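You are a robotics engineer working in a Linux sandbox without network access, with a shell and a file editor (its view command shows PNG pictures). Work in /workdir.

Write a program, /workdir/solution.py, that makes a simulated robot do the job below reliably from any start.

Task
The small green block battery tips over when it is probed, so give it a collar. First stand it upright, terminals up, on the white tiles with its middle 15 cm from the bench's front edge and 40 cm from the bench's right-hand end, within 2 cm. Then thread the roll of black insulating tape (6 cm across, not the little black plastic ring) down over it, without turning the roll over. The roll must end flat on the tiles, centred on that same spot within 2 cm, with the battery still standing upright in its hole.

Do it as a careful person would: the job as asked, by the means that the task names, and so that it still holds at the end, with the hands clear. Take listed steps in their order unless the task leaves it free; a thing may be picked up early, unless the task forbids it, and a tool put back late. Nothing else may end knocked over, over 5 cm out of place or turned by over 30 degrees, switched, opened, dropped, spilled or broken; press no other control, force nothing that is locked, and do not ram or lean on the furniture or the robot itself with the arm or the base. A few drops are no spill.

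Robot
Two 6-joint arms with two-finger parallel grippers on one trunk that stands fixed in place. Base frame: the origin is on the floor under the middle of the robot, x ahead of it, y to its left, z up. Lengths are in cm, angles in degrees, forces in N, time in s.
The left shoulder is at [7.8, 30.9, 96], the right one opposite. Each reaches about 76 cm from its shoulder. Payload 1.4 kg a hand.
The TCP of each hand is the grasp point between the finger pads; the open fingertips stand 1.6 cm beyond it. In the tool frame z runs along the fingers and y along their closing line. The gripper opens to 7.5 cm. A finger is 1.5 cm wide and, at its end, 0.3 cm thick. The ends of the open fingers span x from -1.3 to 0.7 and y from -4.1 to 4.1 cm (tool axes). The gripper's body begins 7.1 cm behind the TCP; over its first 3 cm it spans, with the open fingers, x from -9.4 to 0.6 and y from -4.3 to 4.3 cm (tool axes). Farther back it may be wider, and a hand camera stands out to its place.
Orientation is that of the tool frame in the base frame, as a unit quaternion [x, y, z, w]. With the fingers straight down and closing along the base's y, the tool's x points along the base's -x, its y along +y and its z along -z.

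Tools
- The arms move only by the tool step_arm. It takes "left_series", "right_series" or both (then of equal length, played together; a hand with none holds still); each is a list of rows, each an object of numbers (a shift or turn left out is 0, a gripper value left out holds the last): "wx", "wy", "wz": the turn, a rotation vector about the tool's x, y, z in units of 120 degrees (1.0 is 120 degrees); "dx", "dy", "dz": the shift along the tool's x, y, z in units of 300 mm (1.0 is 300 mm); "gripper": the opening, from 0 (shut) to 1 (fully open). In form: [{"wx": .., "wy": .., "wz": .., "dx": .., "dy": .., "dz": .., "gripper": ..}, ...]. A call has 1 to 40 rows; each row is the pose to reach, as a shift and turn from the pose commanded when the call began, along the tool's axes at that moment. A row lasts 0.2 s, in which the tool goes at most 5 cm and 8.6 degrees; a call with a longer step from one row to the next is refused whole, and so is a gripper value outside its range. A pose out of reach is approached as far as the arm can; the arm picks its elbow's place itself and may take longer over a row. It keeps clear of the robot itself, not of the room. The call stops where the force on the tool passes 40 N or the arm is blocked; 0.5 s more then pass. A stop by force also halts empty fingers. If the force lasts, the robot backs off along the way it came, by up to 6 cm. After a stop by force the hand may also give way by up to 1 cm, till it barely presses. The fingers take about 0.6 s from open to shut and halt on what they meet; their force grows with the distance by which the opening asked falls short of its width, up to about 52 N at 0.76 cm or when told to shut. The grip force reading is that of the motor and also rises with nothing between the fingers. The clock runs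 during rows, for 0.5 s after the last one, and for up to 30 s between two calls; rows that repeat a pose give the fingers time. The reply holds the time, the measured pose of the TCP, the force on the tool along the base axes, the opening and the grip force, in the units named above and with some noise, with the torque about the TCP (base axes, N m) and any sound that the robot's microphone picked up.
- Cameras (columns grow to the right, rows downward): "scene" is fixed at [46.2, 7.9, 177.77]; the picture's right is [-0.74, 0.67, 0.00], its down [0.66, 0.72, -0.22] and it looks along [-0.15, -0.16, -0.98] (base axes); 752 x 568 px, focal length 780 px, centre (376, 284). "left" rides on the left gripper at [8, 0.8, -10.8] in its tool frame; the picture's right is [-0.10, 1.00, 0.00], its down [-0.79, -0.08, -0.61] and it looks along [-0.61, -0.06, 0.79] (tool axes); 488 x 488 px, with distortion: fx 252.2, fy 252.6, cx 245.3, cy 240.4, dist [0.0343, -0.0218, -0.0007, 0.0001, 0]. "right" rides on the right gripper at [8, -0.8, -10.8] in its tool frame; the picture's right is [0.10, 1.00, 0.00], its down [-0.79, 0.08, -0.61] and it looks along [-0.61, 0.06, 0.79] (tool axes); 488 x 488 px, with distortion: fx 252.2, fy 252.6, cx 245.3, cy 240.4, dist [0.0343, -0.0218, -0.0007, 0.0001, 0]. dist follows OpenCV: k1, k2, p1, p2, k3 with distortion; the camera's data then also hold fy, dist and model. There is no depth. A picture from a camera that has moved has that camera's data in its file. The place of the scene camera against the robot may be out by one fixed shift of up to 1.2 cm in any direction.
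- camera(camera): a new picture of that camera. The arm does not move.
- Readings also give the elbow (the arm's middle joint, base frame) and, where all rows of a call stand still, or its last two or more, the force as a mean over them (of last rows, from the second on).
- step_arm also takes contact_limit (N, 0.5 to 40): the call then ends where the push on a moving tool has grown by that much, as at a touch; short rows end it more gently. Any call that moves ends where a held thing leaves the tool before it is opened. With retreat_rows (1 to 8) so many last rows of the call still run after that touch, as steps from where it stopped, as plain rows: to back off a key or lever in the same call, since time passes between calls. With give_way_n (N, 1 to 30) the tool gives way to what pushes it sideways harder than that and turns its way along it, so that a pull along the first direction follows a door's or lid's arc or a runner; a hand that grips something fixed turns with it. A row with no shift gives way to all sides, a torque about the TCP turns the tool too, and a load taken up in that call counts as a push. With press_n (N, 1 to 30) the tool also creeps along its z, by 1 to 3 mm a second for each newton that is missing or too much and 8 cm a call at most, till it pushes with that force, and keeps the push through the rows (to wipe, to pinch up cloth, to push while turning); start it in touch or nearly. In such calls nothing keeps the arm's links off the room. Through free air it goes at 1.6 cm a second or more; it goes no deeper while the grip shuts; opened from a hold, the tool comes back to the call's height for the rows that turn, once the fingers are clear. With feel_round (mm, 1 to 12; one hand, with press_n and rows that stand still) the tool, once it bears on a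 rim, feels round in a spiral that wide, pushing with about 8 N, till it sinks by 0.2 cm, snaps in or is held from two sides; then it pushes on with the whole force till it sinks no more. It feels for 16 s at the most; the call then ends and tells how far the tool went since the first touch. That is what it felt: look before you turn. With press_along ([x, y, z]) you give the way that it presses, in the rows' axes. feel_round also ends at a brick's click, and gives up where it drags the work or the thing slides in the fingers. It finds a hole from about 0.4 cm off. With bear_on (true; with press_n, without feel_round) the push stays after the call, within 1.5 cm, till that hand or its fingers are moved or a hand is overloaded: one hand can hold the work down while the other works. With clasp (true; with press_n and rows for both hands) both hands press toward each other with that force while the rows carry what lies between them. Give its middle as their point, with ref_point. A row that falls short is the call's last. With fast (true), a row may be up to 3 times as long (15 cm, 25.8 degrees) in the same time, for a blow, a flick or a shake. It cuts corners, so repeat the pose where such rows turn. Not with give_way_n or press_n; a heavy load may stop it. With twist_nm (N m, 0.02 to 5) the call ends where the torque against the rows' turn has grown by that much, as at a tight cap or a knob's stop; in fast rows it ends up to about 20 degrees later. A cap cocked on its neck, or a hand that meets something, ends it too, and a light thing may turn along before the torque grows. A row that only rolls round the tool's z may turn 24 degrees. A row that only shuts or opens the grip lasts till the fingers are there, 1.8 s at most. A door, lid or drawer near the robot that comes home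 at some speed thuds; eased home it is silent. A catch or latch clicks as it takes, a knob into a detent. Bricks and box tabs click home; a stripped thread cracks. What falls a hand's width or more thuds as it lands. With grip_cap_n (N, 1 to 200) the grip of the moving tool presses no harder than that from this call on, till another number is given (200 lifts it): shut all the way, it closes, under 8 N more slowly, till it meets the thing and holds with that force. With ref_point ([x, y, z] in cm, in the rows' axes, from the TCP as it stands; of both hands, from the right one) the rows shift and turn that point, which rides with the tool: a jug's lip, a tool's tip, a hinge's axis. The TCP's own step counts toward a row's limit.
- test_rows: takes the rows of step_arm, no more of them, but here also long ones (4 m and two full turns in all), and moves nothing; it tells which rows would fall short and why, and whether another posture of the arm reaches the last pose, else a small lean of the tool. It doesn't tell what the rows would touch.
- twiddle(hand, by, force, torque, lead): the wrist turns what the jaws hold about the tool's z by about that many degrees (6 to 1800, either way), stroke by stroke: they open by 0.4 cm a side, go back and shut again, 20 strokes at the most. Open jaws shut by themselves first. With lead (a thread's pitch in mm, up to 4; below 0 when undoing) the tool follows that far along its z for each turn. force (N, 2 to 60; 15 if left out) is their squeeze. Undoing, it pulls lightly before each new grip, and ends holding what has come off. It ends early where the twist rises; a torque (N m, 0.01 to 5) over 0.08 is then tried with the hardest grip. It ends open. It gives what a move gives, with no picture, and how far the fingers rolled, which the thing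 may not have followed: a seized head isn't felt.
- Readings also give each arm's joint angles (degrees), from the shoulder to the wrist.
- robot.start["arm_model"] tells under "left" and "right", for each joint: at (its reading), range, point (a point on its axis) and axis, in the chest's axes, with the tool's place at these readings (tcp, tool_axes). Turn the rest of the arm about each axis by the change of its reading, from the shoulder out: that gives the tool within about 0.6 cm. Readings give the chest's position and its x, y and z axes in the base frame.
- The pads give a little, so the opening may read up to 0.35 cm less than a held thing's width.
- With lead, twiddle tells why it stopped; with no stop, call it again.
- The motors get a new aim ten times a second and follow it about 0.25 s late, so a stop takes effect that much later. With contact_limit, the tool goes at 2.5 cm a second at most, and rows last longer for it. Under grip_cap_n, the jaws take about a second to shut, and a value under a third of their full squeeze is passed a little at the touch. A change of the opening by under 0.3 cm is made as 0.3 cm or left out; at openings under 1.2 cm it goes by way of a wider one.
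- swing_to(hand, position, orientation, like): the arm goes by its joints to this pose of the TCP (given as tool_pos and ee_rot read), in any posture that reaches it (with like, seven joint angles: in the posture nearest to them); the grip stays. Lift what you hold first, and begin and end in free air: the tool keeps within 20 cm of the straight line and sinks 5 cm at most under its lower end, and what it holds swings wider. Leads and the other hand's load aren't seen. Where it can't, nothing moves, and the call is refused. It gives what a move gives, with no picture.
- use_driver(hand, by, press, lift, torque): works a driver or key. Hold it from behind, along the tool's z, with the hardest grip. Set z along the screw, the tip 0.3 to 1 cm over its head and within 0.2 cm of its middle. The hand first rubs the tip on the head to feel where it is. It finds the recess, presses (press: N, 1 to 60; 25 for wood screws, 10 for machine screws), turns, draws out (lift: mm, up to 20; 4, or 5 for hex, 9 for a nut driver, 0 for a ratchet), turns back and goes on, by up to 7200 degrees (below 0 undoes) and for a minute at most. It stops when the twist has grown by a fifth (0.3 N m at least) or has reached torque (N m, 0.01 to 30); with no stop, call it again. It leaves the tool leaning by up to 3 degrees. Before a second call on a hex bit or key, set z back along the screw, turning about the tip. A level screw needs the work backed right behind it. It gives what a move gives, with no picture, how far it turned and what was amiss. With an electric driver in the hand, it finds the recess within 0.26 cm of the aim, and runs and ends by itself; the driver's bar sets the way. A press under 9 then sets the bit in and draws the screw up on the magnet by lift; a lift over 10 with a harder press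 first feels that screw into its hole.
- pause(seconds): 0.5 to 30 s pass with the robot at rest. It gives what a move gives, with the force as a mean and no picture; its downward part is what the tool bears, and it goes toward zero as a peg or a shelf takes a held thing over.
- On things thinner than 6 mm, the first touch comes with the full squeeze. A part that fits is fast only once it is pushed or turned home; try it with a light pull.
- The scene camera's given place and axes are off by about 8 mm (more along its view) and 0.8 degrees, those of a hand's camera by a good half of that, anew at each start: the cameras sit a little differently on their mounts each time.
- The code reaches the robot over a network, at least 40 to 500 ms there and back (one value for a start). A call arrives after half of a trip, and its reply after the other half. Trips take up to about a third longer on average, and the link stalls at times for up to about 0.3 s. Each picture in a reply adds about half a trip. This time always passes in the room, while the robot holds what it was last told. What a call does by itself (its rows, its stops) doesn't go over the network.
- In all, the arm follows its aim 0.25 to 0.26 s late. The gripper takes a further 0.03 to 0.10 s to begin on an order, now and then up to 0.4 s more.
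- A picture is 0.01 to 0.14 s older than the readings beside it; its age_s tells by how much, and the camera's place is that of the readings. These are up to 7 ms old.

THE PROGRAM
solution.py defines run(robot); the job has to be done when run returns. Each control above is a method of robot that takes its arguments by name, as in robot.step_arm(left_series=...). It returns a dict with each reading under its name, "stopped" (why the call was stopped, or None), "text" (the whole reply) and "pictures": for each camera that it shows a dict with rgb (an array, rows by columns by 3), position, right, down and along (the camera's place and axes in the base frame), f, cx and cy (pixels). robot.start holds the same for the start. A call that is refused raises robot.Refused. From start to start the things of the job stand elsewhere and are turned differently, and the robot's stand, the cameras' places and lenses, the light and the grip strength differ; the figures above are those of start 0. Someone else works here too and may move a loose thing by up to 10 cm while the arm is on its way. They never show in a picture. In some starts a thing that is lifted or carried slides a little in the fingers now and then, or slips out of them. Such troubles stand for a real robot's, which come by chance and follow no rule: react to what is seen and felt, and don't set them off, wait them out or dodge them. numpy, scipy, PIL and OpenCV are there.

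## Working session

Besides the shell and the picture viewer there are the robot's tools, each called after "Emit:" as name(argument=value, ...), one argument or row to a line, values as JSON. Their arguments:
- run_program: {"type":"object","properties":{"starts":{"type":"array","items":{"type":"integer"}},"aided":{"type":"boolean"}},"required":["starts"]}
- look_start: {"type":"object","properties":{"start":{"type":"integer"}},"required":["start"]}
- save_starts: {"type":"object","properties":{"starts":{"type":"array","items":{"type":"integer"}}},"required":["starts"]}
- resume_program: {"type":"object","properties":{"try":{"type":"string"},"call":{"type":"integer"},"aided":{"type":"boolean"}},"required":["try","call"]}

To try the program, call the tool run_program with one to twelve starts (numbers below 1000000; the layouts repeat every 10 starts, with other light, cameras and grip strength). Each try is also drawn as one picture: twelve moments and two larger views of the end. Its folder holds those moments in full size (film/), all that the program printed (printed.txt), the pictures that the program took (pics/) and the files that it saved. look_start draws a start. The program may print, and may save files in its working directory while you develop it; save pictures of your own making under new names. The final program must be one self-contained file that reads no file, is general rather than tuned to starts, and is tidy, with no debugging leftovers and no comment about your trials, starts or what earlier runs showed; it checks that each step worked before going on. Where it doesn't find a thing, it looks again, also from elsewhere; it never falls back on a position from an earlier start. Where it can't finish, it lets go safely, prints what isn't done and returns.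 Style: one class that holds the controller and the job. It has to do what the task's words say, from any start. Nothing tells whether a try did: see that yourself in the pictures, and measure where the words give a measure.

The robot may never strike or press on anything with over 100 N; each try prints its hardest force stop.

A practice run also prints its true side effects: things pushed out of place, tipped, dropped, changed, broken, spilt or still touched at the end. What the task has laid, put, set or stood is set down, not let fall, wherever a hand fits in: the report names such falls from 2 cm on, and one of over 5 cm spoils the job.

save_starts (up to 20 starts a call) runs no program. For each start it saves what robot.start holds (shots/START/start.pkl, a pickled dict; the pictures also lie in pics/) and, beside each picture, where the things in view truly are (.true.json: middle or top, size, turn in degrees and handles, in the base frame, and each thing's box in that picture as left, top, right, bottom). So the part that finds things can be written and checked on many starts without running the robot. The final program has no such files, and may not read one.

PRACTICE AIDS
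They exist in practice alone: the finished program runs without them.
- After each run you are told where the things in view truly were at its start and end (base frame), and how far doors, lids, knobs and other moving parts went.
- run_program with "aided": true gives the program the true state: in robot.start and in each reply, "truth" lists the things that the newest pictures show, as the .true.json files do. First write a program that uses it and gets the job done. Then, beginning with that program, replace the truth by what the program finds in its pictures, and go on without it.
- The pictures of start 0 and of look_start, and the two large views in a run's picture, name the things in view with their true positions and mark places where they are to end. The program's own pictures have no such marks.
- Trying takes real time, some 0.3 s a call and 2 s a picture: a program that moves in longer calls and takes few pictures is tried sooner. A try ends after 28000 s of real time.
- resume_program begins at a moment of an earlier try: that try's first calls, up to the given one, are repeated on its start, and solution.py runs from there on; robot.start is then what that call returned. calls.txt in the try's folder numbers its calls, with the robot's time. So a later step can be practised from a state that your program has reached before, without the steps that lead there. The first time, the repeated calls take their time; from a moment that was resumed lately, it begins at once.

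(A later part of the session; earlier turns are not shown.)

```bash
cd /workdir/dev; cat build.sh; ./build.sh final; wc /workdir/solution.py; cp /workdir/solution.py bak/final_035.py; awk 'length>120' /workdir/solution.py | wc -l; python -m pyflakes /workdir/solution.py 2>&1 | head; ls /workdir
```

```text
#!/bin/sh
cd /workdir/dev; cat p1.py p1b.py p1c.py p2.py > lib.py
if [ "$1" = final ]; then cp lib.py ../solution.py; else cat lib.py $1 rec.py > ../solution.py; fi
 1426  8435 72217 /workdir/solution.py
0
python3.13: No module named pyflakes
dev
pics
runs
shots
solution.py
start0
```

```bash
cd /workdir; sed -n 1,420p solution.py
```

```text
"""Stand the block battery on its spot on the bench and lower the roll of tape over it.

The arms' own readings are some degrees off, so every picture is first matched to
the joints between the bench's tiles. That gives the true place of the camera, and
of the hand that carries it. Battery and roll are then measured by fitting their
outlines, on the bench and in the hand. Lengths are in cm, poses are 4 x 4 matrices.
"""
import itertools
from types import SimpleNamespace

import cv2
import numpy as np
from scipy.spatial.transform import Rotation

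SPOT_FROM_FRONT = 15.0
SPOT_FROM_END = 40.0
SPOT_TOLERANCE = 1.6    # leaves room for the error in measuring
TILE = 23.2

BATTERY_HALF = np.array([1.325, 0.87, 2.27])    # the green body; z points to the terminals
BATTERY_ROUNDING = 0.18
TERMINAL_HEIGHT = 0.3
ROLL_RADIUS = 3.11
ROLL_HALF_HEIGHT = 0.95
CORE_RADIUS = 2.03

HANDS = ("left", "right")
FULL_OPENING = 7.5
FINGERTIPS = np.array([[0.6, -3.95, 1.6], [0.6, 3.95, 1.6]])    # as the hand's camera sees them
FINGER_END = np.array([[0.7, 0, 1.6], [-0.8, 0, 1.6], [-1.3, 0, 0.6]])
PAD = np.array([0.0, 0.0, 0.9])
GRIP_FORCE = 30.0
CARRY_HEIGHT = 1.4
HOVER_HEIGHT = 9.5    # of the fingertips
SWAY_TIME = 1.2
AIMS_SHORT = (0.07, 0.13, 0.04, 0.19)    # of the battery's middle, in turn: a sinking hand tends to drift outwards
UP = np.array([0.0, 0.0, 1.0])
SIDES = np.array([[1.0, 0, 0], [-1, 0, 0], [0, 1, 0], [0, -1, 0]])
END_FOR_END = np.diag([1.0, -1, -1, 1])
MOST_STEPS = 24
MOST_REPEATS = 8    # of one and the same setback in a row
ROW_KEYS = ("wx", "wy", "wz", "dx", "dy", "dz")
ROW_UNITS = np.repeat([np.radians(120), 30.0], 3)

# How far each joint trails its command, going up and going down, and how much play it has that no weight takes up.
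JOINT_LAG = np.radians([[0.32, 0.65, 0.45, 0.4, 0.28, 0.25], [-0.32, -1.0, -0.55, -0.45, -0.28, -0.25]])
JOINT_PLAY = np.radians([0.13, 0, 0, 0, 0, 0])
LEAST_BEND = np.radians(34)    # of the elbow: a straighter arm reads its own friction as a large force

# Which hand looks at which place in front of the robot, in the order in which they are tried.
LOOKOUTS = [("left", (47, 22)), ("right", (40, -41)), ("right", (38, -32)), ("right", (47, -10)), ("left", (42, 2)),
            ("right", (33, -50)), ("right", (56, -26)), ("left", (56, 14)), ("left", (40, 44))]


# ---------------------------------------------------------------- geometry

def turn(vector):
    return cv2.Rodrigues(np.asarray(vector, float))[0]


def turn_between(start, end):
    """Rotation vector, in base axes, that takes one pose's axes to another's."""
    return Rotation.from_matrix(end[:3, :3] @ start[:3, :3].T).as_rotvec()


def make_pose(axes, place):
    pose = np.eye(4)
    pose[:3, :3] = axes
    pose[:3, 3] = place
    return pose


def square_up(columns):
    return Rotation.from_matrix(np.array(columns, float).T).as_matrix()


def shifted(pose, shift):
    return make_pose(pose[:3, :3], pose[:3, 3] + shift)


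def nudged(pose, change):
    """The pose turned about its origin by change[:3] and shifted by change[3:]."""
    return make_pose(turn(change[:3]) @ pose[:3, :3], pose[:3, 3] + change[3:])


def pivoted(pose, pivot, change):
    """The pose turned about a pivot by change[:3] and shifted by change[3:]."""
    return shifted(make_pose(turn(change[:3]), change[3:]) @ shifted(pose, -pivot), pivot)


def difference(start, end):
    return np.r_[turn_between(start, end), end[:3, 3] - start[:3, 3]]


def in_steps(start, goals, length, degrees):
    """Poses along straight lines through the goals, no farther apart than this."""
    poses = []
    for goal in goals:
        change = difference(start, goal)
        count = 1 + int(max(np.linalg.norm(change[3:]) / length, np.degrees(np.linalg.norm(change[:3])) / degrees))
        poses += [nudged(start, change * step / count) for step in range(1, count + 1)]
        start = goal
    return poses


def apart(one, other):
    """The level distance between two places."""
    return np.linalg.norm(one[:2] - other[:2])


def placed(pose, points):
    return points @ pose[:3, :3].T + pose[:3, 3]


def yawed(degrees):
    return turn(UP * np.radians(degrees))


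def bearing(vector):
    return np.degrees(np.arctan2(vector[1], vector[0]))


def tilt(axis):
    return np.degrees(np.arccos(np.clip(axis[2], -1, 1)))


def tool_pose(place, heading, lean):
    """Fingers closing level, pointing down and leaning towards the heading."""
    axes = yawed(heading) @ turn([0, -np.radians(lean), 0]) @ np.diag([-1.0, 1.0, -1.0])
    return make_pose(axes, place)


def spread(degrees, lengths):
    """Standard deviations of a pose as a six-vector, from angles and lengths."""
    return np.r_[np.radians(np.broadcast_to(degrees, 3)), np.broadcast_to(lengths, 3)]


def circle(radius, height, count=48):
    angles = np.linspace(0, 2 * np.pi, count, endpoint=False)
    return np.c_[radius * np.cos(angles), radius * np.sin(angles), np.full(count, height)]


def rounded_box(half, rounding):
    octant = np.array([d for d in itertools.product((0, 1, 2), repeat=3) if max(d) == 2], float)
    corner = half - rounding + rounding * octant / np.linalg.norm(octant, axis=1)[:, None]
    return np.vstack([corner * signs for signs in itertools.product((-1, 1), repeat=3)])


# ---------------------------------------------------------------- pictures

def make_view(picture):
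    """A picture with the tiles' white scaled to 1, its lens, its pose and a mask of what is in free sight."""
    rgb = picture["rgb"].astype(np.float32)
    paleness = rgb.min(axis=2)
    white = np.median(rgb[paleness >= np.percentile(paleness, 80)], axis=0)
    lens = np.array([[picture["f"], 0, picture["cx"]],
                     [0, picture.get("fy", picture["f"]), picture["cy"]], [0, 0, 1]], float)
    axes = square_up([picture["right"], picture["down"], picture["along"]])
    return SimpleNamespace(image=rgb / white, lens=lens, dist=np.array(picture.get("dist", np.zeros(5)), float),
                           pose=make_pose(axes, picture["position"]), free=np.ones_like(paleness))


def seen_from(view, pose, **changes):
    return SimpleNamespace(**{**vars(view), "pose": pose, **changes})


def project(view, points):
    local = (points - view.pose[:3, 3]) @ view.pose[:3, :3]
    depth = np.maximum(local[..., 2], 1e-2)
    x, y = local[..., 0] / depth, local[..., 1] / depth
    k1, k2, p1, p2, k3 = view.dist
    r2 = np.minimum(x * x + y * y, 2.5)
    scale = 1 + r2 * (k1 + r2 * (k2 + r2 * k3))
    bent = np.stack([x * scale + 2 * p1 * x * y + p2 * (r2 + 2 * x * x),
                     y * scale + 2 * p2 * x * y + p1 * (r2 + 2 * y * y)], axis=-1)
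    return bent * view.lens.diagonal()[:2] + view.lens[:2, 2]


def sight_lines(view, pixels):
    """Directions through these pixels in the camera's axes, with depth 1."""
    flat = cv2.undistortPoints(np.array(pixels, float).reshape(-1, 1, 2), view.lens, view.dist)
    return np.c_[flat[:, 0], np.ones(len(flat))]


def on_level(camera, sights, height):
    """Where a camera's sight lines meet a level plane (very far off if they rise)."""
    rays = sights @ camera[:3, :3].T
    return camera[:3, 3] + rays * ((height - camera[2, 3]) / np.minimum(rays[:, 2:], -1e-3))


def sample(image, pixels):
    """The image at a two-dimensional array of pixels; black outside the picture."""
    pixels = np.clip(pixels, -10, 5000).astype(np.float32)
    return cv2.remap(image, pixels[..., 0], pixels[..., 1], cv2.INTER_LINEAR)


def is_green(colour):
    red, green, blue = np.moveaxis(colour, -1, 0)
    return (2 * green > red + blue + 0.06) & (green > red + 0.015) & (green > blue)


def is_tan(colour):
    red, green, blue = np.moveaxis(colour, -1, 0)
    return (red > 1.18 * blue + 0.02) & (green > 1.06 * blue) & (red > green)


def is_black(colour):
    return (colour.max(axis=-1) < 0.48) & (np.ptp(colour, axis=-1) < 0.08)


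def is_pale(colour):
    return (colour.min(axis=-1) > 0.58) & ~is_green(colour) & ~is_tan(colour)


def ridge_points(view):
    """Middles and normals of thin dark lines on a pale ground, to a fraction of a pixel."""
    red = view.image[..., 0]
    best = None
    for scale in (1.2, 2.2):
        dy, dx = np.gradient(cv2.GaussianBlur(np.log(red + 0.05), (0, 0), scale))
        dxy, dxx = np.gradient(dx)
        dyy = np.gradient(dy, axis=0)
        bend = (dxx + dyy) / 2 + np.hypot((dxx - dyy) / 2, dxy)
        angle = np.arctan2(2 * dxy, dxx - dyy) / 2
        offset = -(dx * np.cos(angle) + dy * np.sin(angle)) / np.maximum(bend, 1e-6)
        found = np.stack([bend * (scale ** 2 + 1), np.cos(angle), np.sin(angle), offset])
        best = found if best is None else np.where(found[0] > 1.15 * best[0], found, best)
    strength, nx, ny, offset = best
    rows, columns = np.nonzero((strength > 0.03) & (abs(offset) * np.maximum(abs(nx), abs(ny)) < 0.55))
    normals = np.c_[nx[rows, columns], ny[rows, columns]]
    points = np.c_[columns, rows] + offset[rows, columns][:, None] * normals
    ground = cv2.GaussianBlur(red, (0, 0), 1)
    limit = np.array(red.shape[::-1]) - 1
    sides = np.array([ground[tuple(np.clip(np.rint(points + step * normals).astype(int), 0, limit).T[::-1])]
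                      for step in (-7, 7)])
    keep = ((sides.min(axis=0) > 0.5) & (np.ptp(sides, axis=0) < 0.15 * sides.max(axis=0))
            & (points > 5).all(axis=1) & (points < limit - 5).all(axis=1))
    return points[keep], normals[keep], strength[rows, columns][keep]


def straight_lines(view):
    """The straight dark lines of a picture, longest first, with their ends' sight lines and their darkness."""
    pixels, normals, strengths = ridge_points(view)
    if len(pixels) < 30:
        return []
    sharpness = 3 * np.percentile(np.hypot(*np.gradient(view.image[..., 0])), 99.8)    # blur makes lines fainter
    focal = view.lens[0, 0]
    points = sight_lines(view, pixels)[:, :2] * focal
    free = np.ones(len(points), bool)
    tried = ~free
    lines = []
    for seed in np.random.default_rng(0).permutation(len(points)):
        if tried[seed]:
            continue
        middle, normal = points[seed], normals[seed]
        along = np.array([-normal[1], normal[0]])
        for reach, width in ((12, 1.5), (30, 1.0), (70, 0.8), (200, 0.7), (900, 0.6), (900, 0.6)):
            members = np.nonzero(free & (abs((points - middle) @ normal) < width)
                                 & (abs((points - middle) @ along) < reach) & (abs(normals @ normal) > 0.97))[0]
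            if len(members) < 8:
                break
            middle = points[members].mean(axis=0)
            normal, along = np.linalg.eigh(np.cov(points[members].T))[1].T
        tried[members] = True
        members = members[np.argsort(points[members] @ along)]
        runs = np.split(members, np.nonzero(np.diff(points[members] @ along) > 4)[0] + 1)
        runs = [run for run in runs if len(run) > 8 and np.ptp(points[run] @ along) > 14]
        length = sum(np.ptp(points[run] @ along) for run in runs)
        if length < 35:
            continue
        members = np.concatenate(runs)
        middle = points[members].mean(axis=0)
        variances, axes = np.linalg.eigh(np.cov(points[members].T))
        if variances[0] < 0.2 ** 2:
            stations = (points[members] - middle) @ axes[:, 1]
            ends = (middle + np.outer([stations.min(), stations.max()], axes[:, 1])) / focal
            lines.append(SimpleNamespace(ends=np.c_[ends, [1, 1]], length=length,
                                         strength=np.median(strengths[members]) / sharpness))
            free[members] = False
    return sorted(lines, key=lambda line: -line.length)


def squaring_turn(view):
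    """The small turn of the camera that lays most of its lines along the room's axes."""
    if len(view.lines) < 4:
        return np.zeros(3)
    planes = np.array([np.cross(*line.ends) for line in view.lines]) @ view.pose[:3, :3].T
    planes /= np.linalg.norm(planes, axis=1)[:, None]
    lengths = np.array([line.length for line in view.lines])
    best_score, best = -np.inf, None
    for trio in itertools.combinations(range(min(len(planes), 10)), 3):
        weights, change = np.isin(range(len(planes)), trio) * lengths, np.zeros(3)
        for step in range(5):
            turned = planes @ turn(change).T
            axes = np.eye(3)[abs(turned).argmin(axis=1)]
            misses = (turned * axes).sum(axis=1)
            if step >= 2:
                weights = lengths * np.exp(-(misses * lengths / 0.8) ** 2)
            slopes = np.cross(turned, axes) * weights[:, None]
            change -= np.linalg.solve(slopes.T @ slopes + 9 * np.eye(3), slopes.T @ (misses * weights) + 9 * change)
        score = (weights / np.sqrt(lengths)).sum() - (np.linalg.norm(change) / 0.04) ** 2
        if score > best_score:
            best_score, best = score, change
    return best


def level_lines(view, height):
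    """Lines that could be joints on this level: (line, the axis across it, its ends, the near one first).

    A joint looks the darker the wider it is in the picture; those of the floor are fainter, cables darker.
    """
    for line in view.lines:
        ends = on_level(view.pose, line.ends, height)
        ends = ends[np.argsort(np.linalg.norm(ends - view.pose[:3, 3], axis=1))]
        run = abs(ends[1] - ends[0])[:2]
        if run.min() > 0.35 * run.max() or np.linalg.norm(ends[1] - view.pose[:3, 3]) > 300:
            continue
        middle = on_level(view.pose, line.ends.mean(axis=0, keepdims=True), height)
        across, along = project(view, middle + np.eye(3)[np.argsort(run)]) - project(view, middle)
        scale = abs(np.linalg.det([across, along])) / (np.linalg.norm(along) + 1e-9)
        if min(0.02 * scale, 0.18) < line.strength < 0.06 * scale + 0.08:
            yield line, int(run.argmin()), ends


def true_mount(views, mount):
    """A hand camera's place on its tool, from the open fingertips, which stay dark in all its pictures."""
    brightest = np.max([view.image[..., 0] for view in views], axis=0)
    steps = np.arange(-36, 36, 0.25)
    equations, values = [0.1 * np.eye(3)], [0.1 * mount[:3, 3]]
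    for tip, expected in zip(FINGERTIPS, project(seen_from(views[0], mount), FINGERTIPS)):
        pixels = expected + np.stack(np.meshgrid(steps, steps), axis=-1)
        patch = sample(brightest, pixels)
        dark = patch < (np.percentile(patch, 5) + np.percentile(patch, 70)) / 2
        _, labels, stats, _ = cv2.connectedComponentsWithStats(
            cv2.morphologyEx(dark.astype(np.uint8), cv2.MORPH_OPEN, np.ones((9, 9), np.uint8)))
        if len(stats) < 2:
            return None
        finger = 1 + stats[1:, cv2.CC_STAT_AREA].argmax()
        rows = slice(stats[finger, cv2.CC_STAT_TOP], stats[finger, cv2.CC_STAT_TOP] + 8)
        ray = mount[:3, :3] @ sight_lines(views[0], pixels[rows][labels[rows] == finger].mean(axis=0))[0]
        equations.append(np.eye(3) - np.outer(ray, ray) / (ray @ ray))
        values.append(equations[-1] @ tip)
    place, misfit = np.linalg.lstsq(np.vstack(equations), np.concatenate(values), rcond=None)[:2]
    return make_pose(mount[:3, :3], place) if misfit[0] < 0.17 ** 2 else None


# ---------------------------------------------------------------- fitting outlines

def is_battery_edge(inner, outer):
    return is_green(inner) & ~is_green(outer) & (outer[..., 0] > np.minimum(inner + 0.15, 1.35 * inner + 0.03)[..., 0])


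def is_tape_edge(inner, outer):
    return is_black(inner) & ~is_black(outer) & (outer[..., 0] > inner[..., 0] + 0.15)


def is_core_edge(inner, outer):
    return is_tan(inner) & is_black(outer)


# A thing is a list of convex parts: their points, a test of the colours on both sides
# of the outline, and the sign of the step in brightness on the way out.
BATTERY = [(rounded_box(BATTERY_HALF, BATTERY_ROUNDING), is_battery_edge, 1)]
ROLL = [(np.vstack([circle(ROLL_RADIUS, -ROLL_HALF_HEIGHT), circle(ROLL_RADIUS, ROLL_HALF_HEIGHT)]), is_tape_edge, 1),
        (circle(CORE_RADIUS, ROLL_HALF_HEIGHT), is_core_edge, -1)]


def is_glancing(view, pose, rim):
    """Which points of the battery's outline bound a face seen so flat that its gloss mirrors the tiles."""
    points, towards = (rim - pose[:3, 3]) @ pose[:3, :3], (view.pose[:3, 3] - rim) @ pose[:3, :3]
    facing = np.sign(points) * towards * (abs(points) > BATTERY_HALF - 1.1 * BATTERY_ROUNDING)
    return facing.max(axis=1) < 0.33 * np.linalg.norm(towards, axis=1)


def outline(view, points):
    """Points along a convex part's outline, their pixels and the outward normals there."""
    pixels = project(view, points)
    hull = cv2.convexHull(pixels.astype(np.float32), returnPoints=False).ravel()
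    following = np.roll(hull, -1)
    sides = pixels[following] - pixels[hull]
    lengths = np.linalg.norm(sides, axis=1) + 1e-9
    walked = np.cumsum(lengths)
    stations = np.linspace(0, walked[-1], int(np.clip(walked[-1] / 2, 24, 200)), endpoint=False)
    side = np.searchsorted(walked, stations, side="right")
    left_over = ((walked[side] - stations) / lengths[side])[:, None]
    rim = left_over * points[hull[side]] + (1 - left_over) * points[following[side]]
    return rim, project(view, rim), sides[side] @ [[0, -1], [1, 0]] / lengths[side][:, None]


def edge_offsets(view, pixels, normals, reach, is_edge, sign):
    """How far along each normal the part's edge lies in the picture (NaN if none is seen)."""
    steps = np.arange(-reach - 2, reach + 2.1, 0.5)
    colours = sample(view.image, pixels[:, None] + steps[:, None] * normals[:, None])
    slope = sign * (colours[:, 5:-3, 0] ** 2 - colours[:, 3:-5, 0] ** 2)    # squared: light, not grey levels
    if sign > 0:
        fitting = is_edge(colours[:, :-8], colours[:, 8:])
    else:
        fitting = is_edge(colours[:, 2:-6], colours[:, 8:]) & (slope > 0.02)
    before, peak, after = slope[:, :-2], slope[:, 1:-1], slope[:, 2:]
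    steps = steps[5:-5]
    merit = np.where(fitting[:, 1:-1] & (peak >= before) & (peak > after), peak / (1 + (steps / reach) ** 2), 0)
    best = np.arange(len(merit)), merit.argmax(axis=1)
    bend = np.maximum(2 * peak[best] - before[best] - after[best], 1e-6)
    return np.where(merit[best] > 0, steps[best[1]] + 0.25 * (after[best] - before[best]) / bend, np.nan)


def fit(thing, views, guess, doubt, reaches=(10, 6, 4, 3, 2, 2)):
    """Move a thing's pose from the guess, known to within the doubt, onto its edges in the views.

    The result tells which share of the outline in free sight lies on edges (support) and
    which share has bare tiles just inside it or the battery's green just outside (conflict).
    """
    pose = guess
    stiffness = np.diag(doubt ** -2.0)
    for reach in reaches:
        normal_matrix, pull = stiffness.copy(), stiffness @ -difference(guess, pose)
        in_sight, on_edge, wrong = [], 0, 0
        for view, (points, is_edge, sign) in itertools.product(views, thing):
            near_end = np.copysign(1, (view.pose - pose)[:3, 3] @ pose[:3, 2])
            rim, pixels, normals = outline(view, placed(pose, points * [1, 1, near_end]))
```

```bash
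cd /workdir; sed -n 420,900p solution.py
```

```text
            rim, pixels, normals = outline(view, placed(pose, points * [1, 1, near_end]))
            beside = pixels + np.multiply.outer([-2.5, 2.5], normals)
            inner, outer = sample(view.image, beside)
            free = sample(view.free, beside)[1] > 0.5
            if thing is BATTERY:
                free &= ~is_glancing(view, pose, rim)
                wrong += np.sum(free & is_green(outer) & (outer[:, 0] < 0.5))
            offsets = np.where(free, edge_offsets(view, pixels, normals, reach, is_edge, sign), np.nan)
            in_sight += free.tolist()
            on_edge += np.sum(abs(offsets) < 0.8)
            wrong += np.sum(free & is_pale(inner) & (sign > 0))
            by_shift = np.stack([((project(view, rim + 0.01 * axis) - pixels) * normals).sum(axis=1) / 0.01
                                 for axis in np.eye(3)], axis=1)
            slopes = np.c_[np.cross(rim - pose[:3, 3], by_shift), by_shift]
            weights = np.nan_to_num(1 / (1 + (offsets / (0.25 * reach)) ** 2))
            normal_matrix += slopes.T @ (slopes * weights[:, None])
            pull += slopes.T @ (weights * np.nan_to_num(offsets))
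        pose = nudged(pose, np.linalg.solve(normal_matrix, pull))
    support, conflict = np.array([on_edge, wrong]) / max(sum(in_sight), 0.5 * len(in_sight))
    return SimpleNamespace(pose=pose, support=support, conflict=conflict, merit=support - 2 * conflict, views=views)


# ---------------------------------------------------------------- the bench

def tile_grid(views):
    """The height and the offsets of the square grid that most lines of the views lie on."""
    offsets = np.arange(0, TILE, 0.1)
    best_score, best = -1, None
    for height in np.arange(60, 92, 0.25):
        votes = np.zeros((2, len(offsets)))
        for view in views:
            for line, axis, ends in level_lines(view, height):
                misses = (ends[0, axis] - offsets + TILE / 2) % TILE - TILE / 2
                votes[axis] += np.sqrt(line.length) * line.strength * np.exp(-(misses / 1.3) ** 2)
        if votes.max(axis=1).sum() > best_score:
            best_score, best = votes.max(axis=1).sum(), (height, offsets[votes.argmax(axis=1)])
    return SimpleNamespace(height=best[0], joints=best[1], corner=np.full(2, -np.inf))


def match_joints(view, bench, pivot, covariance, squaring=np.zeros(3)):
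    """The change of the camera's pose, about the pivot, that lays its lines on the bench's joints.

    Returns the change, its covariance and the number of lines that fit.
    """
    def solve(chosen, change):
        sights, along, anchors, noise = (np.concatenate(column) for column in zip(*chosen))
        for _ in range(3):
            pose = pivoted(view.pose, pivot, change)
            rays = sights @ pose[:3, :3].T
            normals = np.cross(along, anchors - pose[:3, 3])
            scale = view.lens[0, 0] / np.linalg.norm(normals @ pose[:3, :2], axis=1) / noise
            misses = (normals * rays).sum(axis=1) * scale
            by_shift = np.cross(along, rays)
            slopes = np.c_[np.cross(rays, normals) + np.cross(pose[:3, 3] - pivot, by_shift), by_shift] * scale[:, None]
            remaining = np.linalg.inv(slopes.T @ slopes + stiffness)
            step = -remaining @ (slopes.T @ misses + stiffness @ change)
            change = change + step
        cost = ((misses + slopes @ step) ** 2).sum() + change @ stiffness @ change
        return SimpleNamespace(chosen=chosen, change=change, covariance=remaining, cost=cost)

    stiffness = np.linalg.inv(covariance)
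    first = np.r_[squaring, 0, 0, 0]
    candidates = []
    for line, axis, ends in level_lines(seen_from(view, pivoted(view.pose, pivot, first)), bench.height):
        anchor = np.r_[ends[0, :2], bench.height]
        anchor[axis] = bench.joints[axis] + TILE * np.round((anchor[axis] - bench.joints[axis]) / TILE)
        if anchor[axis] > bench.corner[axis] and ends[:, 1 - axis].mean() > bench.corner[1 - axis]:
            candidates.append((line.ends, [np.eye(3)[1 - axis]] * 2, [anchor] * 2, [0.15 + 12 / line.length] * 2))
    best = nothing = SimpleNamespace(chosen=[], change=np.zeros(6), covariance=covariance, cost=0.0)
    best_score = 0
    for seed in range(min(5, len(candidates))):
        state = nothing
        for candidate in candidates[seed:] + candidates[:seed]:
            wider = solve(state.chosen + [candidate], state.change if state.chosen else first)
            if wider.cost < state.cost + 14:
                state = wider
        score = sum(6 + 2 / noise[0] for *_, noise in state.chosen) - state.cost
        if score > best_score:
            best_score, best = score, state
    return best.change, best.covariance, len(best.chosen)


def bench_edge(views, bench, axis):
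    """Where the joints that run along this axis begin, or None if the views don't show that from near by."""
    stations = np.arange(-90, 90, 0.1)
    joint, bare = np.zeros((2, len(stations)))
    for view, row in itertools.product(views, range(-3, 4)):
        points = np.full((len(stations), 3), bench.height)
        points[:, axis], points[:, 1 - axis] = stations, bench.joints[1 - axis] + row * TILE
        across = np.array([-0.7, -0.1, 0, 0.1, 0.7])[:, None, None] * np.eye(3)[1 - axis]
        shades = sample(view.image[..., 0], project(view, points + across))
        ground, middle = shades[[0, -1]].min(axis=0), shades[1:-1].min(axis=0)
        seen = (ground > 0.4) & (np.linalg.norm(points - view.pose[:3, 3], axis=1) < 50)
        dark = seen & (middle < 0.85 * ground)
        if dark.sum() > 80:
            joint += dark
            bare += seen & (middle > 0.93 * ground)
    edge = np.cumsum(bare - joint).argmax()
    inside, outside = slice(edge, edge + 40), slice(max(edge - 40, 0), edge)
    if joint[inside].sum() > 25 + 2 * bare[inside].sum() and bare[outside].sum() > 25 + 2 * joint[outside].sum():
        return stations[edge]
    return None


# ---------------------------------------------------------------- arms

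def make_arm(model, chest):
    moving = [index for index, (low, high) in enumerate(model["range"]) if high > low]
    limits = np.radians(model["range"])[moving]
    limits[2, 0] = LEAST_BEND
    axes = np.array(model["axis"])[moving]
    return SimpleNamespace(moving=moving, limits=limits, at=np.radians(model["at"])[moving],
                           points=np.array(model["point"])[moving] + chest,
                           axes=axes / np.linalg.norm(axes, axis=1)[:, None],
                           tool=make_pose(square_up(model["tool_axes"]), np.add(model["tcp"], chest)))


def forward(arm, joints):
    """The tool's pose at these joint angles, and how it turns and shifts with each of them."""
    carried = np.eye(4)
    points, axes = [], []
    for point, axis, angle in zip(arm.points, arm.axes, joints - arm.at):
        points.append(placed(carried, point))
        axes.append(carried[:3, :3] @ axis)
        rotation = turn(axis * angle)
        carried = carried @ make_pose(rotation, point - rotation @ point)
    pose = carried @ arm.tool
    return pose, np.c_[axes, np.cross(axes, pose[:3, 3] - points)].T


def inverse(arm, pose, joints=None):
    """Joint angles for a pose, and how many degrees they keep from their limits.

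    For a pose out of reach: the angles that come nearest, and minus the distance that is left.
    """
    if joints is None:
        outward = bearing(pose[:3, 3] - arm.points[0])
        roll = (outward - bearing(pose[:3, 1]) + 270) % 360 - 180
        joints = np.radians([outward * arm.axes[0, 2], 45, 65, 50, 90, np.clip(-roll * arm.axes[5, 2], -110, 110)])
    weights = np.array([20, 20, 20, 1, 1, 1])
    low, high = arm.limits.T
    for _ in range(25):
        reached, slopes = forward(arm, joints)
        miss, slopes = weights * difference(reached, pose), weights[:, None] * slopes
        if np.linalg.norm(miss) < 0.002:
            return joints, np.degrees(abs(arm.limits - joints[:, None]).min())
        slopes[:, np.where(miss @ slopes < 0, joints <= low, joints >= high)] = 0
        step = np.linalg.solve(slopes.T @ slopes + 0.3 * np.eye(6), miss @ slopes)
        joints = np.clip(joints + step * 0.45 / max(abs(step).max(), 0.45), low, high)
        if abs(step).max() < 1e-5:
            break
    return joints, -np.linalg.norm(miss)


def read_joints(arm, reply, name):
    """An arm's joint angles, made finer than they are read by the reading of its tool's pose."""
    joints = np.radians(reply[f"{name}_joint angles"])[arm.moving]
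    read = make_pose(Rotation.from_quat(reply[f"{name}_ee_rot"]).as_matrix(), reply[f"{name}_tool_pos"])
    reached, slopes = forward(arm, joints)
    weights = np.radians(0.04) / spread(0.07, 0.02)
    miss, slopes = weights * difference(reached, read), weights[:, None] * slopes
    return joints + np.linalg.solve(slopes.T @ slopes + np.eye(6), miss @ slopes)


def make_hand(start, name):
    """All that is known of one arm.

    `joints` are as read and `aim` as commanded; `pose` is the true pose of the tool,
    which the readings miss by `error`; `load` is the pose of what it holds, in the tool's axes.
    """
    arm = make_arm(start["arm_model"][name], start["chest position"])
    joints = read_joints(arm, start, name)
    pose = forward(arm, joints)[0]
    mount = np.linalg.inv(pose) @ make_view(start["pictures"][name]).pose
    return SimpleNamespace(name=name, arm=arm, joints=joints, aim=joints, pose=pose, gap=start[f"{name}_finger_gap"],
                           stated_mount=mount, mount=mount, lag=JOINT_LAG.copy(), parked=False,
                           error=np.zeros(12), covariance=None, last_seen=None, held=None, load=None)


def error_slopes(arm, joints):
    """How the tool's pose depends on offsets of the joints, a turn in the tool's axes and a shift."""
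    pose, slopes = forward(arm, joints)
    return np.c_[slopes, np.vstack([pose[:3, :3], np.zeros((3, 3))]), np.eye(6)[:, 3:]]


def true_pose(hand, joints):
    return nudged(forward(hand.arm, joints)[0], error_slopes(hand.arm, joints) @ hand.error)


def true_inverse(hand, pose, joints=None):
    """Like inverse, for a pose that the tool is truly to have."""
    if joints is None:
        joints = inverse(hand.arm, pose)[0]
    return inverse(hand.arm, nudged(pose, -error_slopes(hand.arm, joints) @ hand.error), joints)


def hand_balls(gap):
    """Balls that enclose fingers, gripper and camera: x, y, z in the tool's axes, and radius."""
    side = np.array([[-0.1, gap / 2 + 0.1, 1.0, 0.7], [-0.5, gap / 2 + 0.4, -0.5, 1.0], [-1.2, gap / 2 + 1, -2.5, 1.5],
                     [-2.0, gap / 2 + 1.8, -5.2, 2.2], [-1.5, 2.5, -8.8, 2.5], [-7.8, 2.8, -8.7, 2.2],
                     [8.0, 0.6, -11.3, 3.0], [0.0, 0.0, -15.0, 4.5]])
    return np.vstack([side, side * [1, -1, 1, 1]])


def beside_fingers(camera, gap):
    """A mask of the pixels that the hand doesn't cover; the camera's pose is given in the tool's axes."""
    mask = np.ones_like(camera.free)
    finger = np.array([[0.7, -0.4, 2.0], [0.7, 0.9, 2.0], [0.7, 5, -5.5], [0.7, 6, -9], [-9.4, -0.3, -7.1]])
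    for side in (-1, 1):
        cv2.fillPoly(mask, [project(camera, (finger + [0, gap / 2, 0]) * [1, side, 1]).astype(np.int32)], 0)
    mask[int(project(camera, np.array([0.7, 0, -4]))[1]):] = 0
    return mask


def room_at(place, posts):
    return np.min(np.linalg.norm(posts[:, :2] - place[:2], axis=1) - posts[:, 3], initial=20)


def clearance(pose, balls, posts):
    """The least distance between balls that ride with a pose and posts (x, y, top, radius)."""
    places = placed(pose, balls[:, :3])
    posts = posts[np.linalg.norm(posts[:, :2] - pose[:2, 3], axis=1) < 22]
    aside = np.linalg.norm(places[:, None, :2] - posts[:, :2], axis=2) - posts[:, 3]
    above = places[:, 2:] - posts[:, 2]
    return np.min(np.hypot(np.maximum(aside, 0), np.maximum(above, 0)) - balls[:, 3:], initial=10)


# ---------------------------------------------------------------- battery and roll

def solid(thing):
    return thing.parts[0][0]


def width(thing, load):
    """How wide a thing is between the fingers, with this pose in the tool's frame."""
    return np.ptp(placed(load, solid(thing))[:, 1])


def upper_axis(pose):
    """The one of a thing's own axes that points most nearly up."""
    index = abs(pose[2, :3]).argmax()
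    return np.eye(3)[index] * np.sign(pose[2, index])


def rested(thing, pose, height):
    """The nearest pose in which the thing lies flat on this level."""
    axis = pose[:3, :3] @ upper_axis(pose)
    level = make_pose(turn(np.cross(axis, UP) / np.sinc(tilt(axis) / 180)) @ pose[:3, :3], pose[:3, 3])
    return shifted(level, UP * (height - placed(level, solid(thing))[:, 2].min()))


def posts_of(thing):
    top = placed(thing.pose, solid(thing))[:, 2].max() + TERMINAL_HEIGHT
    if thing.parts is ROLL:
        return np.array([[*thing.pose[:2, 3], top, ROLL_RADIUS]])
    return np.array([[*place[:2], top, 1.6] for place in placed(thing.pose, np.outer([-1.3, 0, 1.3], UP))])


def covered(view, points, margin=0):
    """The pixels that the hull of these points covers, with a margin of so many pixels."""
    hull = cv2.convexHull(np.clip(project(view, points), -2000, 2000).astype(np.int32))
    mask = cv2.fillConvexPoly(np.zeros_like(view.free), hull, 1)
    return cv2.polylines(mask, [hull], True, 1, thickness=2 * margin + 1) > 0


def without(view, thing, pose):
    """A view's mask of free sight, less what a thing in this pose covers."""
    return view.free * ~covered(view, placed(pose, solid(thing)), 7)


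def battery_in_hole(view, roll_pose):
    """The upright pose in the roll's hole that agrees best with the green in a view, and how well (0 to 1).

    Against the black tape the battery has no outline that could be fitted, so this goes by area.
    """
    foot = roll_pose[:3, 3] - ROLL_HALF_HEIGHT * UP
    around = covered(view, foot + np.vstack([circle(ROLL_RADIUS, 0), circle(ROLL_RADIUS, 2 * BATTERY_HALF[2])]))
    green = is_green(cv2.GaussianBlur(view.image, (0, 0), 0.7)) & around
    green = cv2.morphologyEx(green.astype(np.uint8), cv2.MORPH_CLOSE, np.ones((7, 7), np.uint8)) > 0
    upper_part = BATTERY_HALF * np.array(list(itertools.product((-1, 1), (-1, 1), (-0.3, 1))))

    def agreement(pose):
        shape = covered(view, placed(pose, upper_part))
        return (shape & green).sum() / max((shape | green).sum(), 1)

    best = max((make_pose(yawed(yaw), foot + BATTERY_HALF * UP) for yaw in range(0, 180, 10)), key=agreement)
    return best, agreement(best)


def colour_patches(view, thing):
    """Sight lines to the patches of a picture that have the thing's telling colour."""
    colours = cv2.GaussianBlur(view.image, (0, 0), 0.7)
    mask = is_green(colours)
    if thing.parts is ROLL:
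        near_black = cv2.dilate(is_black(colours).astype(np.uint8), np.ones((7, 7), np.uint8)) > 0
        mask = is_tan(colours) & near_black
    mask = cv2.morphologyEx(mask.astype(np.uint8), cv2.MORPH_CLOSE, np.ones((5, 5), np.uint8))
    stats = cv2.connectedComponentsWithStats(mask)[2][1:]
    stats = stats[stats[:, cv2.CC_STAT_AREA] > 25]
    if len(stats) == 0:
        return np.zeros((0, 3)), np.zeros(0)
    return sight_lines(view, stats[:, :2] + stats[:, 2:4] / 2), stats[:, 2:4].max(axis=1) / view.lens[0, 0]


def terminal_evidence(view, pose):
    """Positive if a view shows the terminals at the battery's +z end, negative if at the other."""
    towards = (view.pose[:3, 3] - pose[:3, 3]) @ pose[:3, :3]
    end, distance = np.sign(towards[2]), np.linalg.norm(towards)
    facing = (abs(towards[2]) - BATTERY_HALF[2]) / distance
    studs = np.vstack([circle(0.15, BATTERY_HALF[2] + 0.1, 6) + [x, 0, 0] for x in (-0.64, 0.64)])
    face = np.array([[x, y, BATTERY_HALF[2]] for x in (-1.05, -0.1, 0.1, 1.05) for y in (-0.55, 0, 0.55)])
    colours = sample(view.image, project(view, placed(pose, np.array([studs, face]) * [1, 1, end])))
    greenness = (colours[..., 1] - colours[..., 0]) / (colours[..., 1] + colours[..., 0] + 1e-3)
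    studs, face = np.median(greenness[0]), np.percentile(greenness[1], 75)
    if facing < 0.3 or face < 0.1:
        return 0.0
    return end * facing * (0.6 - np.clip(studs / face, 0.2, 1)) / distance


# ---------------------------------------------------------------- the job

class CollarJob:
    """Looks, does the next step that is due and looks again, until the battery has its collar.

    A step that doesn't go as planned raises RuntimeError; the hand then lets go
    safely, and the job goes on from what the cameras show.
    """

    def __init__(self, robot):
        self.robot = robot
        self.setbacks = (RuntimeError, robot.Refused)
        self.hands = {name: make_hand(robot.start, name) for name in HANDS}
        self.battery = SimpleNamespace(name="battery", parts=BATTERY, pose=None, last=None, evidence=0.0)
        self.roll = SimpleNamespace(name="roll of tape", parts=ROLL, pose=None, last=None, tumbled=False)
        self.bench = self.spot = self.cells = self.clutter = None
        self.first_views = [self.photograph(self.hands[name], robot.start["pictures"][name]) for name in HANDS]

    def run(self):
        repeats = []
        for step in range(MOST_STEPS + 1):
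            try:
                self.let_go()
                offset = yawed(137 * step)[:2, 0] * step / 3    # of the lookouts, so that a new search has new views
                if self.spot is None:
                    self.find_bench(offset)
                self.find_things(offset)
                if self.is_collared() or step == MOST_STEPS or len(repeats) == MOST_REPEATS:
                    break
                self.next_step()
                repeats = []
            except self.setbacks as setback:
                print(f"Setback: {setback}.")
                repeats = [each for each in repeats if each == str(setback)] + [str(setback)]
                if len(repeats) > MOST_REPEATS:
                    break
        try:
            self.let_go()
            for hand in self.hands.values():
                self.park(hand)
        except self.setbacks as setback:
            print(f"Not done: the hands are not back at rest, as {setback}.")
        self.report()

    def report(self):
        if self.is_collared():
            print("Done: the battery stands on its spot, with the roll flat around it.")
        elif self.is_on_spot():
            print("Not done: the battery stands on its spot, but the roll is not known to lie around it.")
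        else:
            print("Not done: the battery is not known to stand on its spot, and it has no collar.")
        if self.roll.tumbled:
            print("Not sure: the roll tumbled on the way, and its top was told only from where it came to rest.")

    # ------------------------------------------------------------ the state of the job

    def other(self, thing):
        return self.roll if thing is self.battery else self.battery

    def partner(self, hand):
        return next(other for other in self.hands.values() if other is not hand)

    def height(self, thing, pose):
        """How far above the bench a thing's lowest point is in this pose."""
        return placed(pose, solid(thing))[:, 2].min() - self.bench.height

    def tip_height(self, pose):
        return placed(pose, FINGER_END)[:, 2].min() - self.bench.height

    def is_resting(self, thing):
        return (thing.pose is not None and tilt(thing.pose[:3, :3] @ upper_axis(thing.pose)) < 4
                and self.height(thing, thing.pose) < 0.3)

    def is_upright(self, thing):
        return self.is_resting(thing) and thing.pose[2, 2] > 0.9

    def has_fallen(self, thing):
        """Whether it was last known well above the bench, from where it can tumble."""
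        return thing.last is not None and self.height(thing, thing.last) > 3

    def is_on_spot(self, within=SPOT_TOLERANCE):
        return self.is_upright(self.battery) and apart(self.battery.pose[:3, 3], self.spot) < within

    def is_collared(self):
        roll = self.roll
        return (self.is_on_spot() and self.is_upright(roll) and apart(roll.pose[:3, 3], self.spot) < SPOT_TOLERANCE
                and apart(roll.pose[:3, 3], self.battery.pose[:3, 3]) < 1.0)

    # ------------------------------------------------------------ the steps

    def next_step(self):
        """Make the most direct move for which there is a safe plan; the others only make one possible."""
        battery, roll = self.battery, self.roll
        roll_aside = (roll, UP, self.free_place(roll), False)
        if roll.pose[2, 2] < 0.7:    # from upside down it takes two moves, by way of its edge
            ups = SIDES if roll.pose[2, 2] < -0.7 else [UP]
            moves = [(roll, up, self.free_place(roll), False) for up in (*ups, upper_axis(roll.pose))]
        elif self.is_on_spot(SPOT_TOLERANCE - 0.4):
            moves = [(roll, UP, battery.pose[:3, 3], True), roll_aside]
        else:
            moves = [(battery, up, self.free_place(battery), False) for up in (UP, upper_axis(battery.pose))]
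            moves.append(roll_aside)
            if battery.pose[2, 2] > 0.7:
                moves.insert(0, (battery, UP, self.roomy_spot(), False))
            if apart(roll.pose[:3, 3], self.spot) < 6.5 or apart(roll.pose[:3, 3], battery.pose[:3, 3]) < 3:
                moves.insert(0, roll_aside)
        for thing, up, place, threading in moves:
            plan = self.plan(thing, up, place, threading)
            if plan:
                self.pick(plan.hand, thing, plan.grip)
                if threading:
                    self.thread(plan.hand)
                else:
                    self.put(plan.hand, up, place)
                return
        for thing in (battery, roll):
            self.forget(thing)
        raise RuntimeError("there is no safe way to take hold of the things as they lie")

    def pick(self, hand, thing, grip):
        """Come down round the thing, shut the fingers and lift it a little."""
        self.park(self.partner(hand))
        planned = thing.pose
        self.swing(hand, shifted(grip, UP * (HOVER_HEIGHT - self.tip_height(grip))))
        over = posts_of(thing)[0, 2] - self.bench.height + 0.8 - self.tip_height(grip)
        for height in (over, 0, 0):
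            self.look(hand)
            if thing.pose is None or np.any(abs(difference(planned, thing.pose)) > spread(12, 1.2)):
                raise RuntimeError(f"the {thing.name} is no longer as it was")
            if height == over:
                self.set_gap(hand, self.opening(thing, np.linalg.inv(grip) @ planned))
            goal = thing.pose @ np.linalg.inv(planned) @ grip
            self.settle(hand, shifted(goal, UP * height), 0.3 if height else 0.15, 0.4 if height else 0.15)
        load = np.linalg.inv(hand.pose) @ thing.pose
        load[1, 3] = 0
        self.set_gap(hand, 0, grip_cap_n=GRIP_FORCE)
        self.forget(thing)
        if abs(hand.gap - width(thing, load) + 0.15) > 0.55:
            raise RuntimeError(f"the fingers did not close on the {thing.name} as they should")
        hand.held, hand.load = thing, load
        self.glide(hand, [shifted(hand.pose, UP * CARRY_HEIGHT)], 0.5)
        self.look(hand)
        if np.linalg.norm(hand.load[:3, 3] - load[:3, 3]) > 0.7:
            self.release(hand)
            raise RuntimeError(f"the {thing.name} slid in the fingers as it was lifted")

    def put(self, hand, up, place):
        """Carry what the hand holds to a place and set it down with this one of its axes up."""
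        placing = self.best_placing(hand, up, place)

        def goal_at(height):
            pose = self.placing_pose(hand.held, hand.load, up, place, placing.heading, placing.slant)
            return shifted(pose, UP * height)

        self.carry(hand, goal_at(0))
        self.look(hand)
        self.settle(hand, goal_at(0.7), 0.25, 0.3)
        self.look(hand)
        self.glide(hand, [goal_at(-0.12)], 0.5)
        self.release(hand)

    def thread(self, hand):
```

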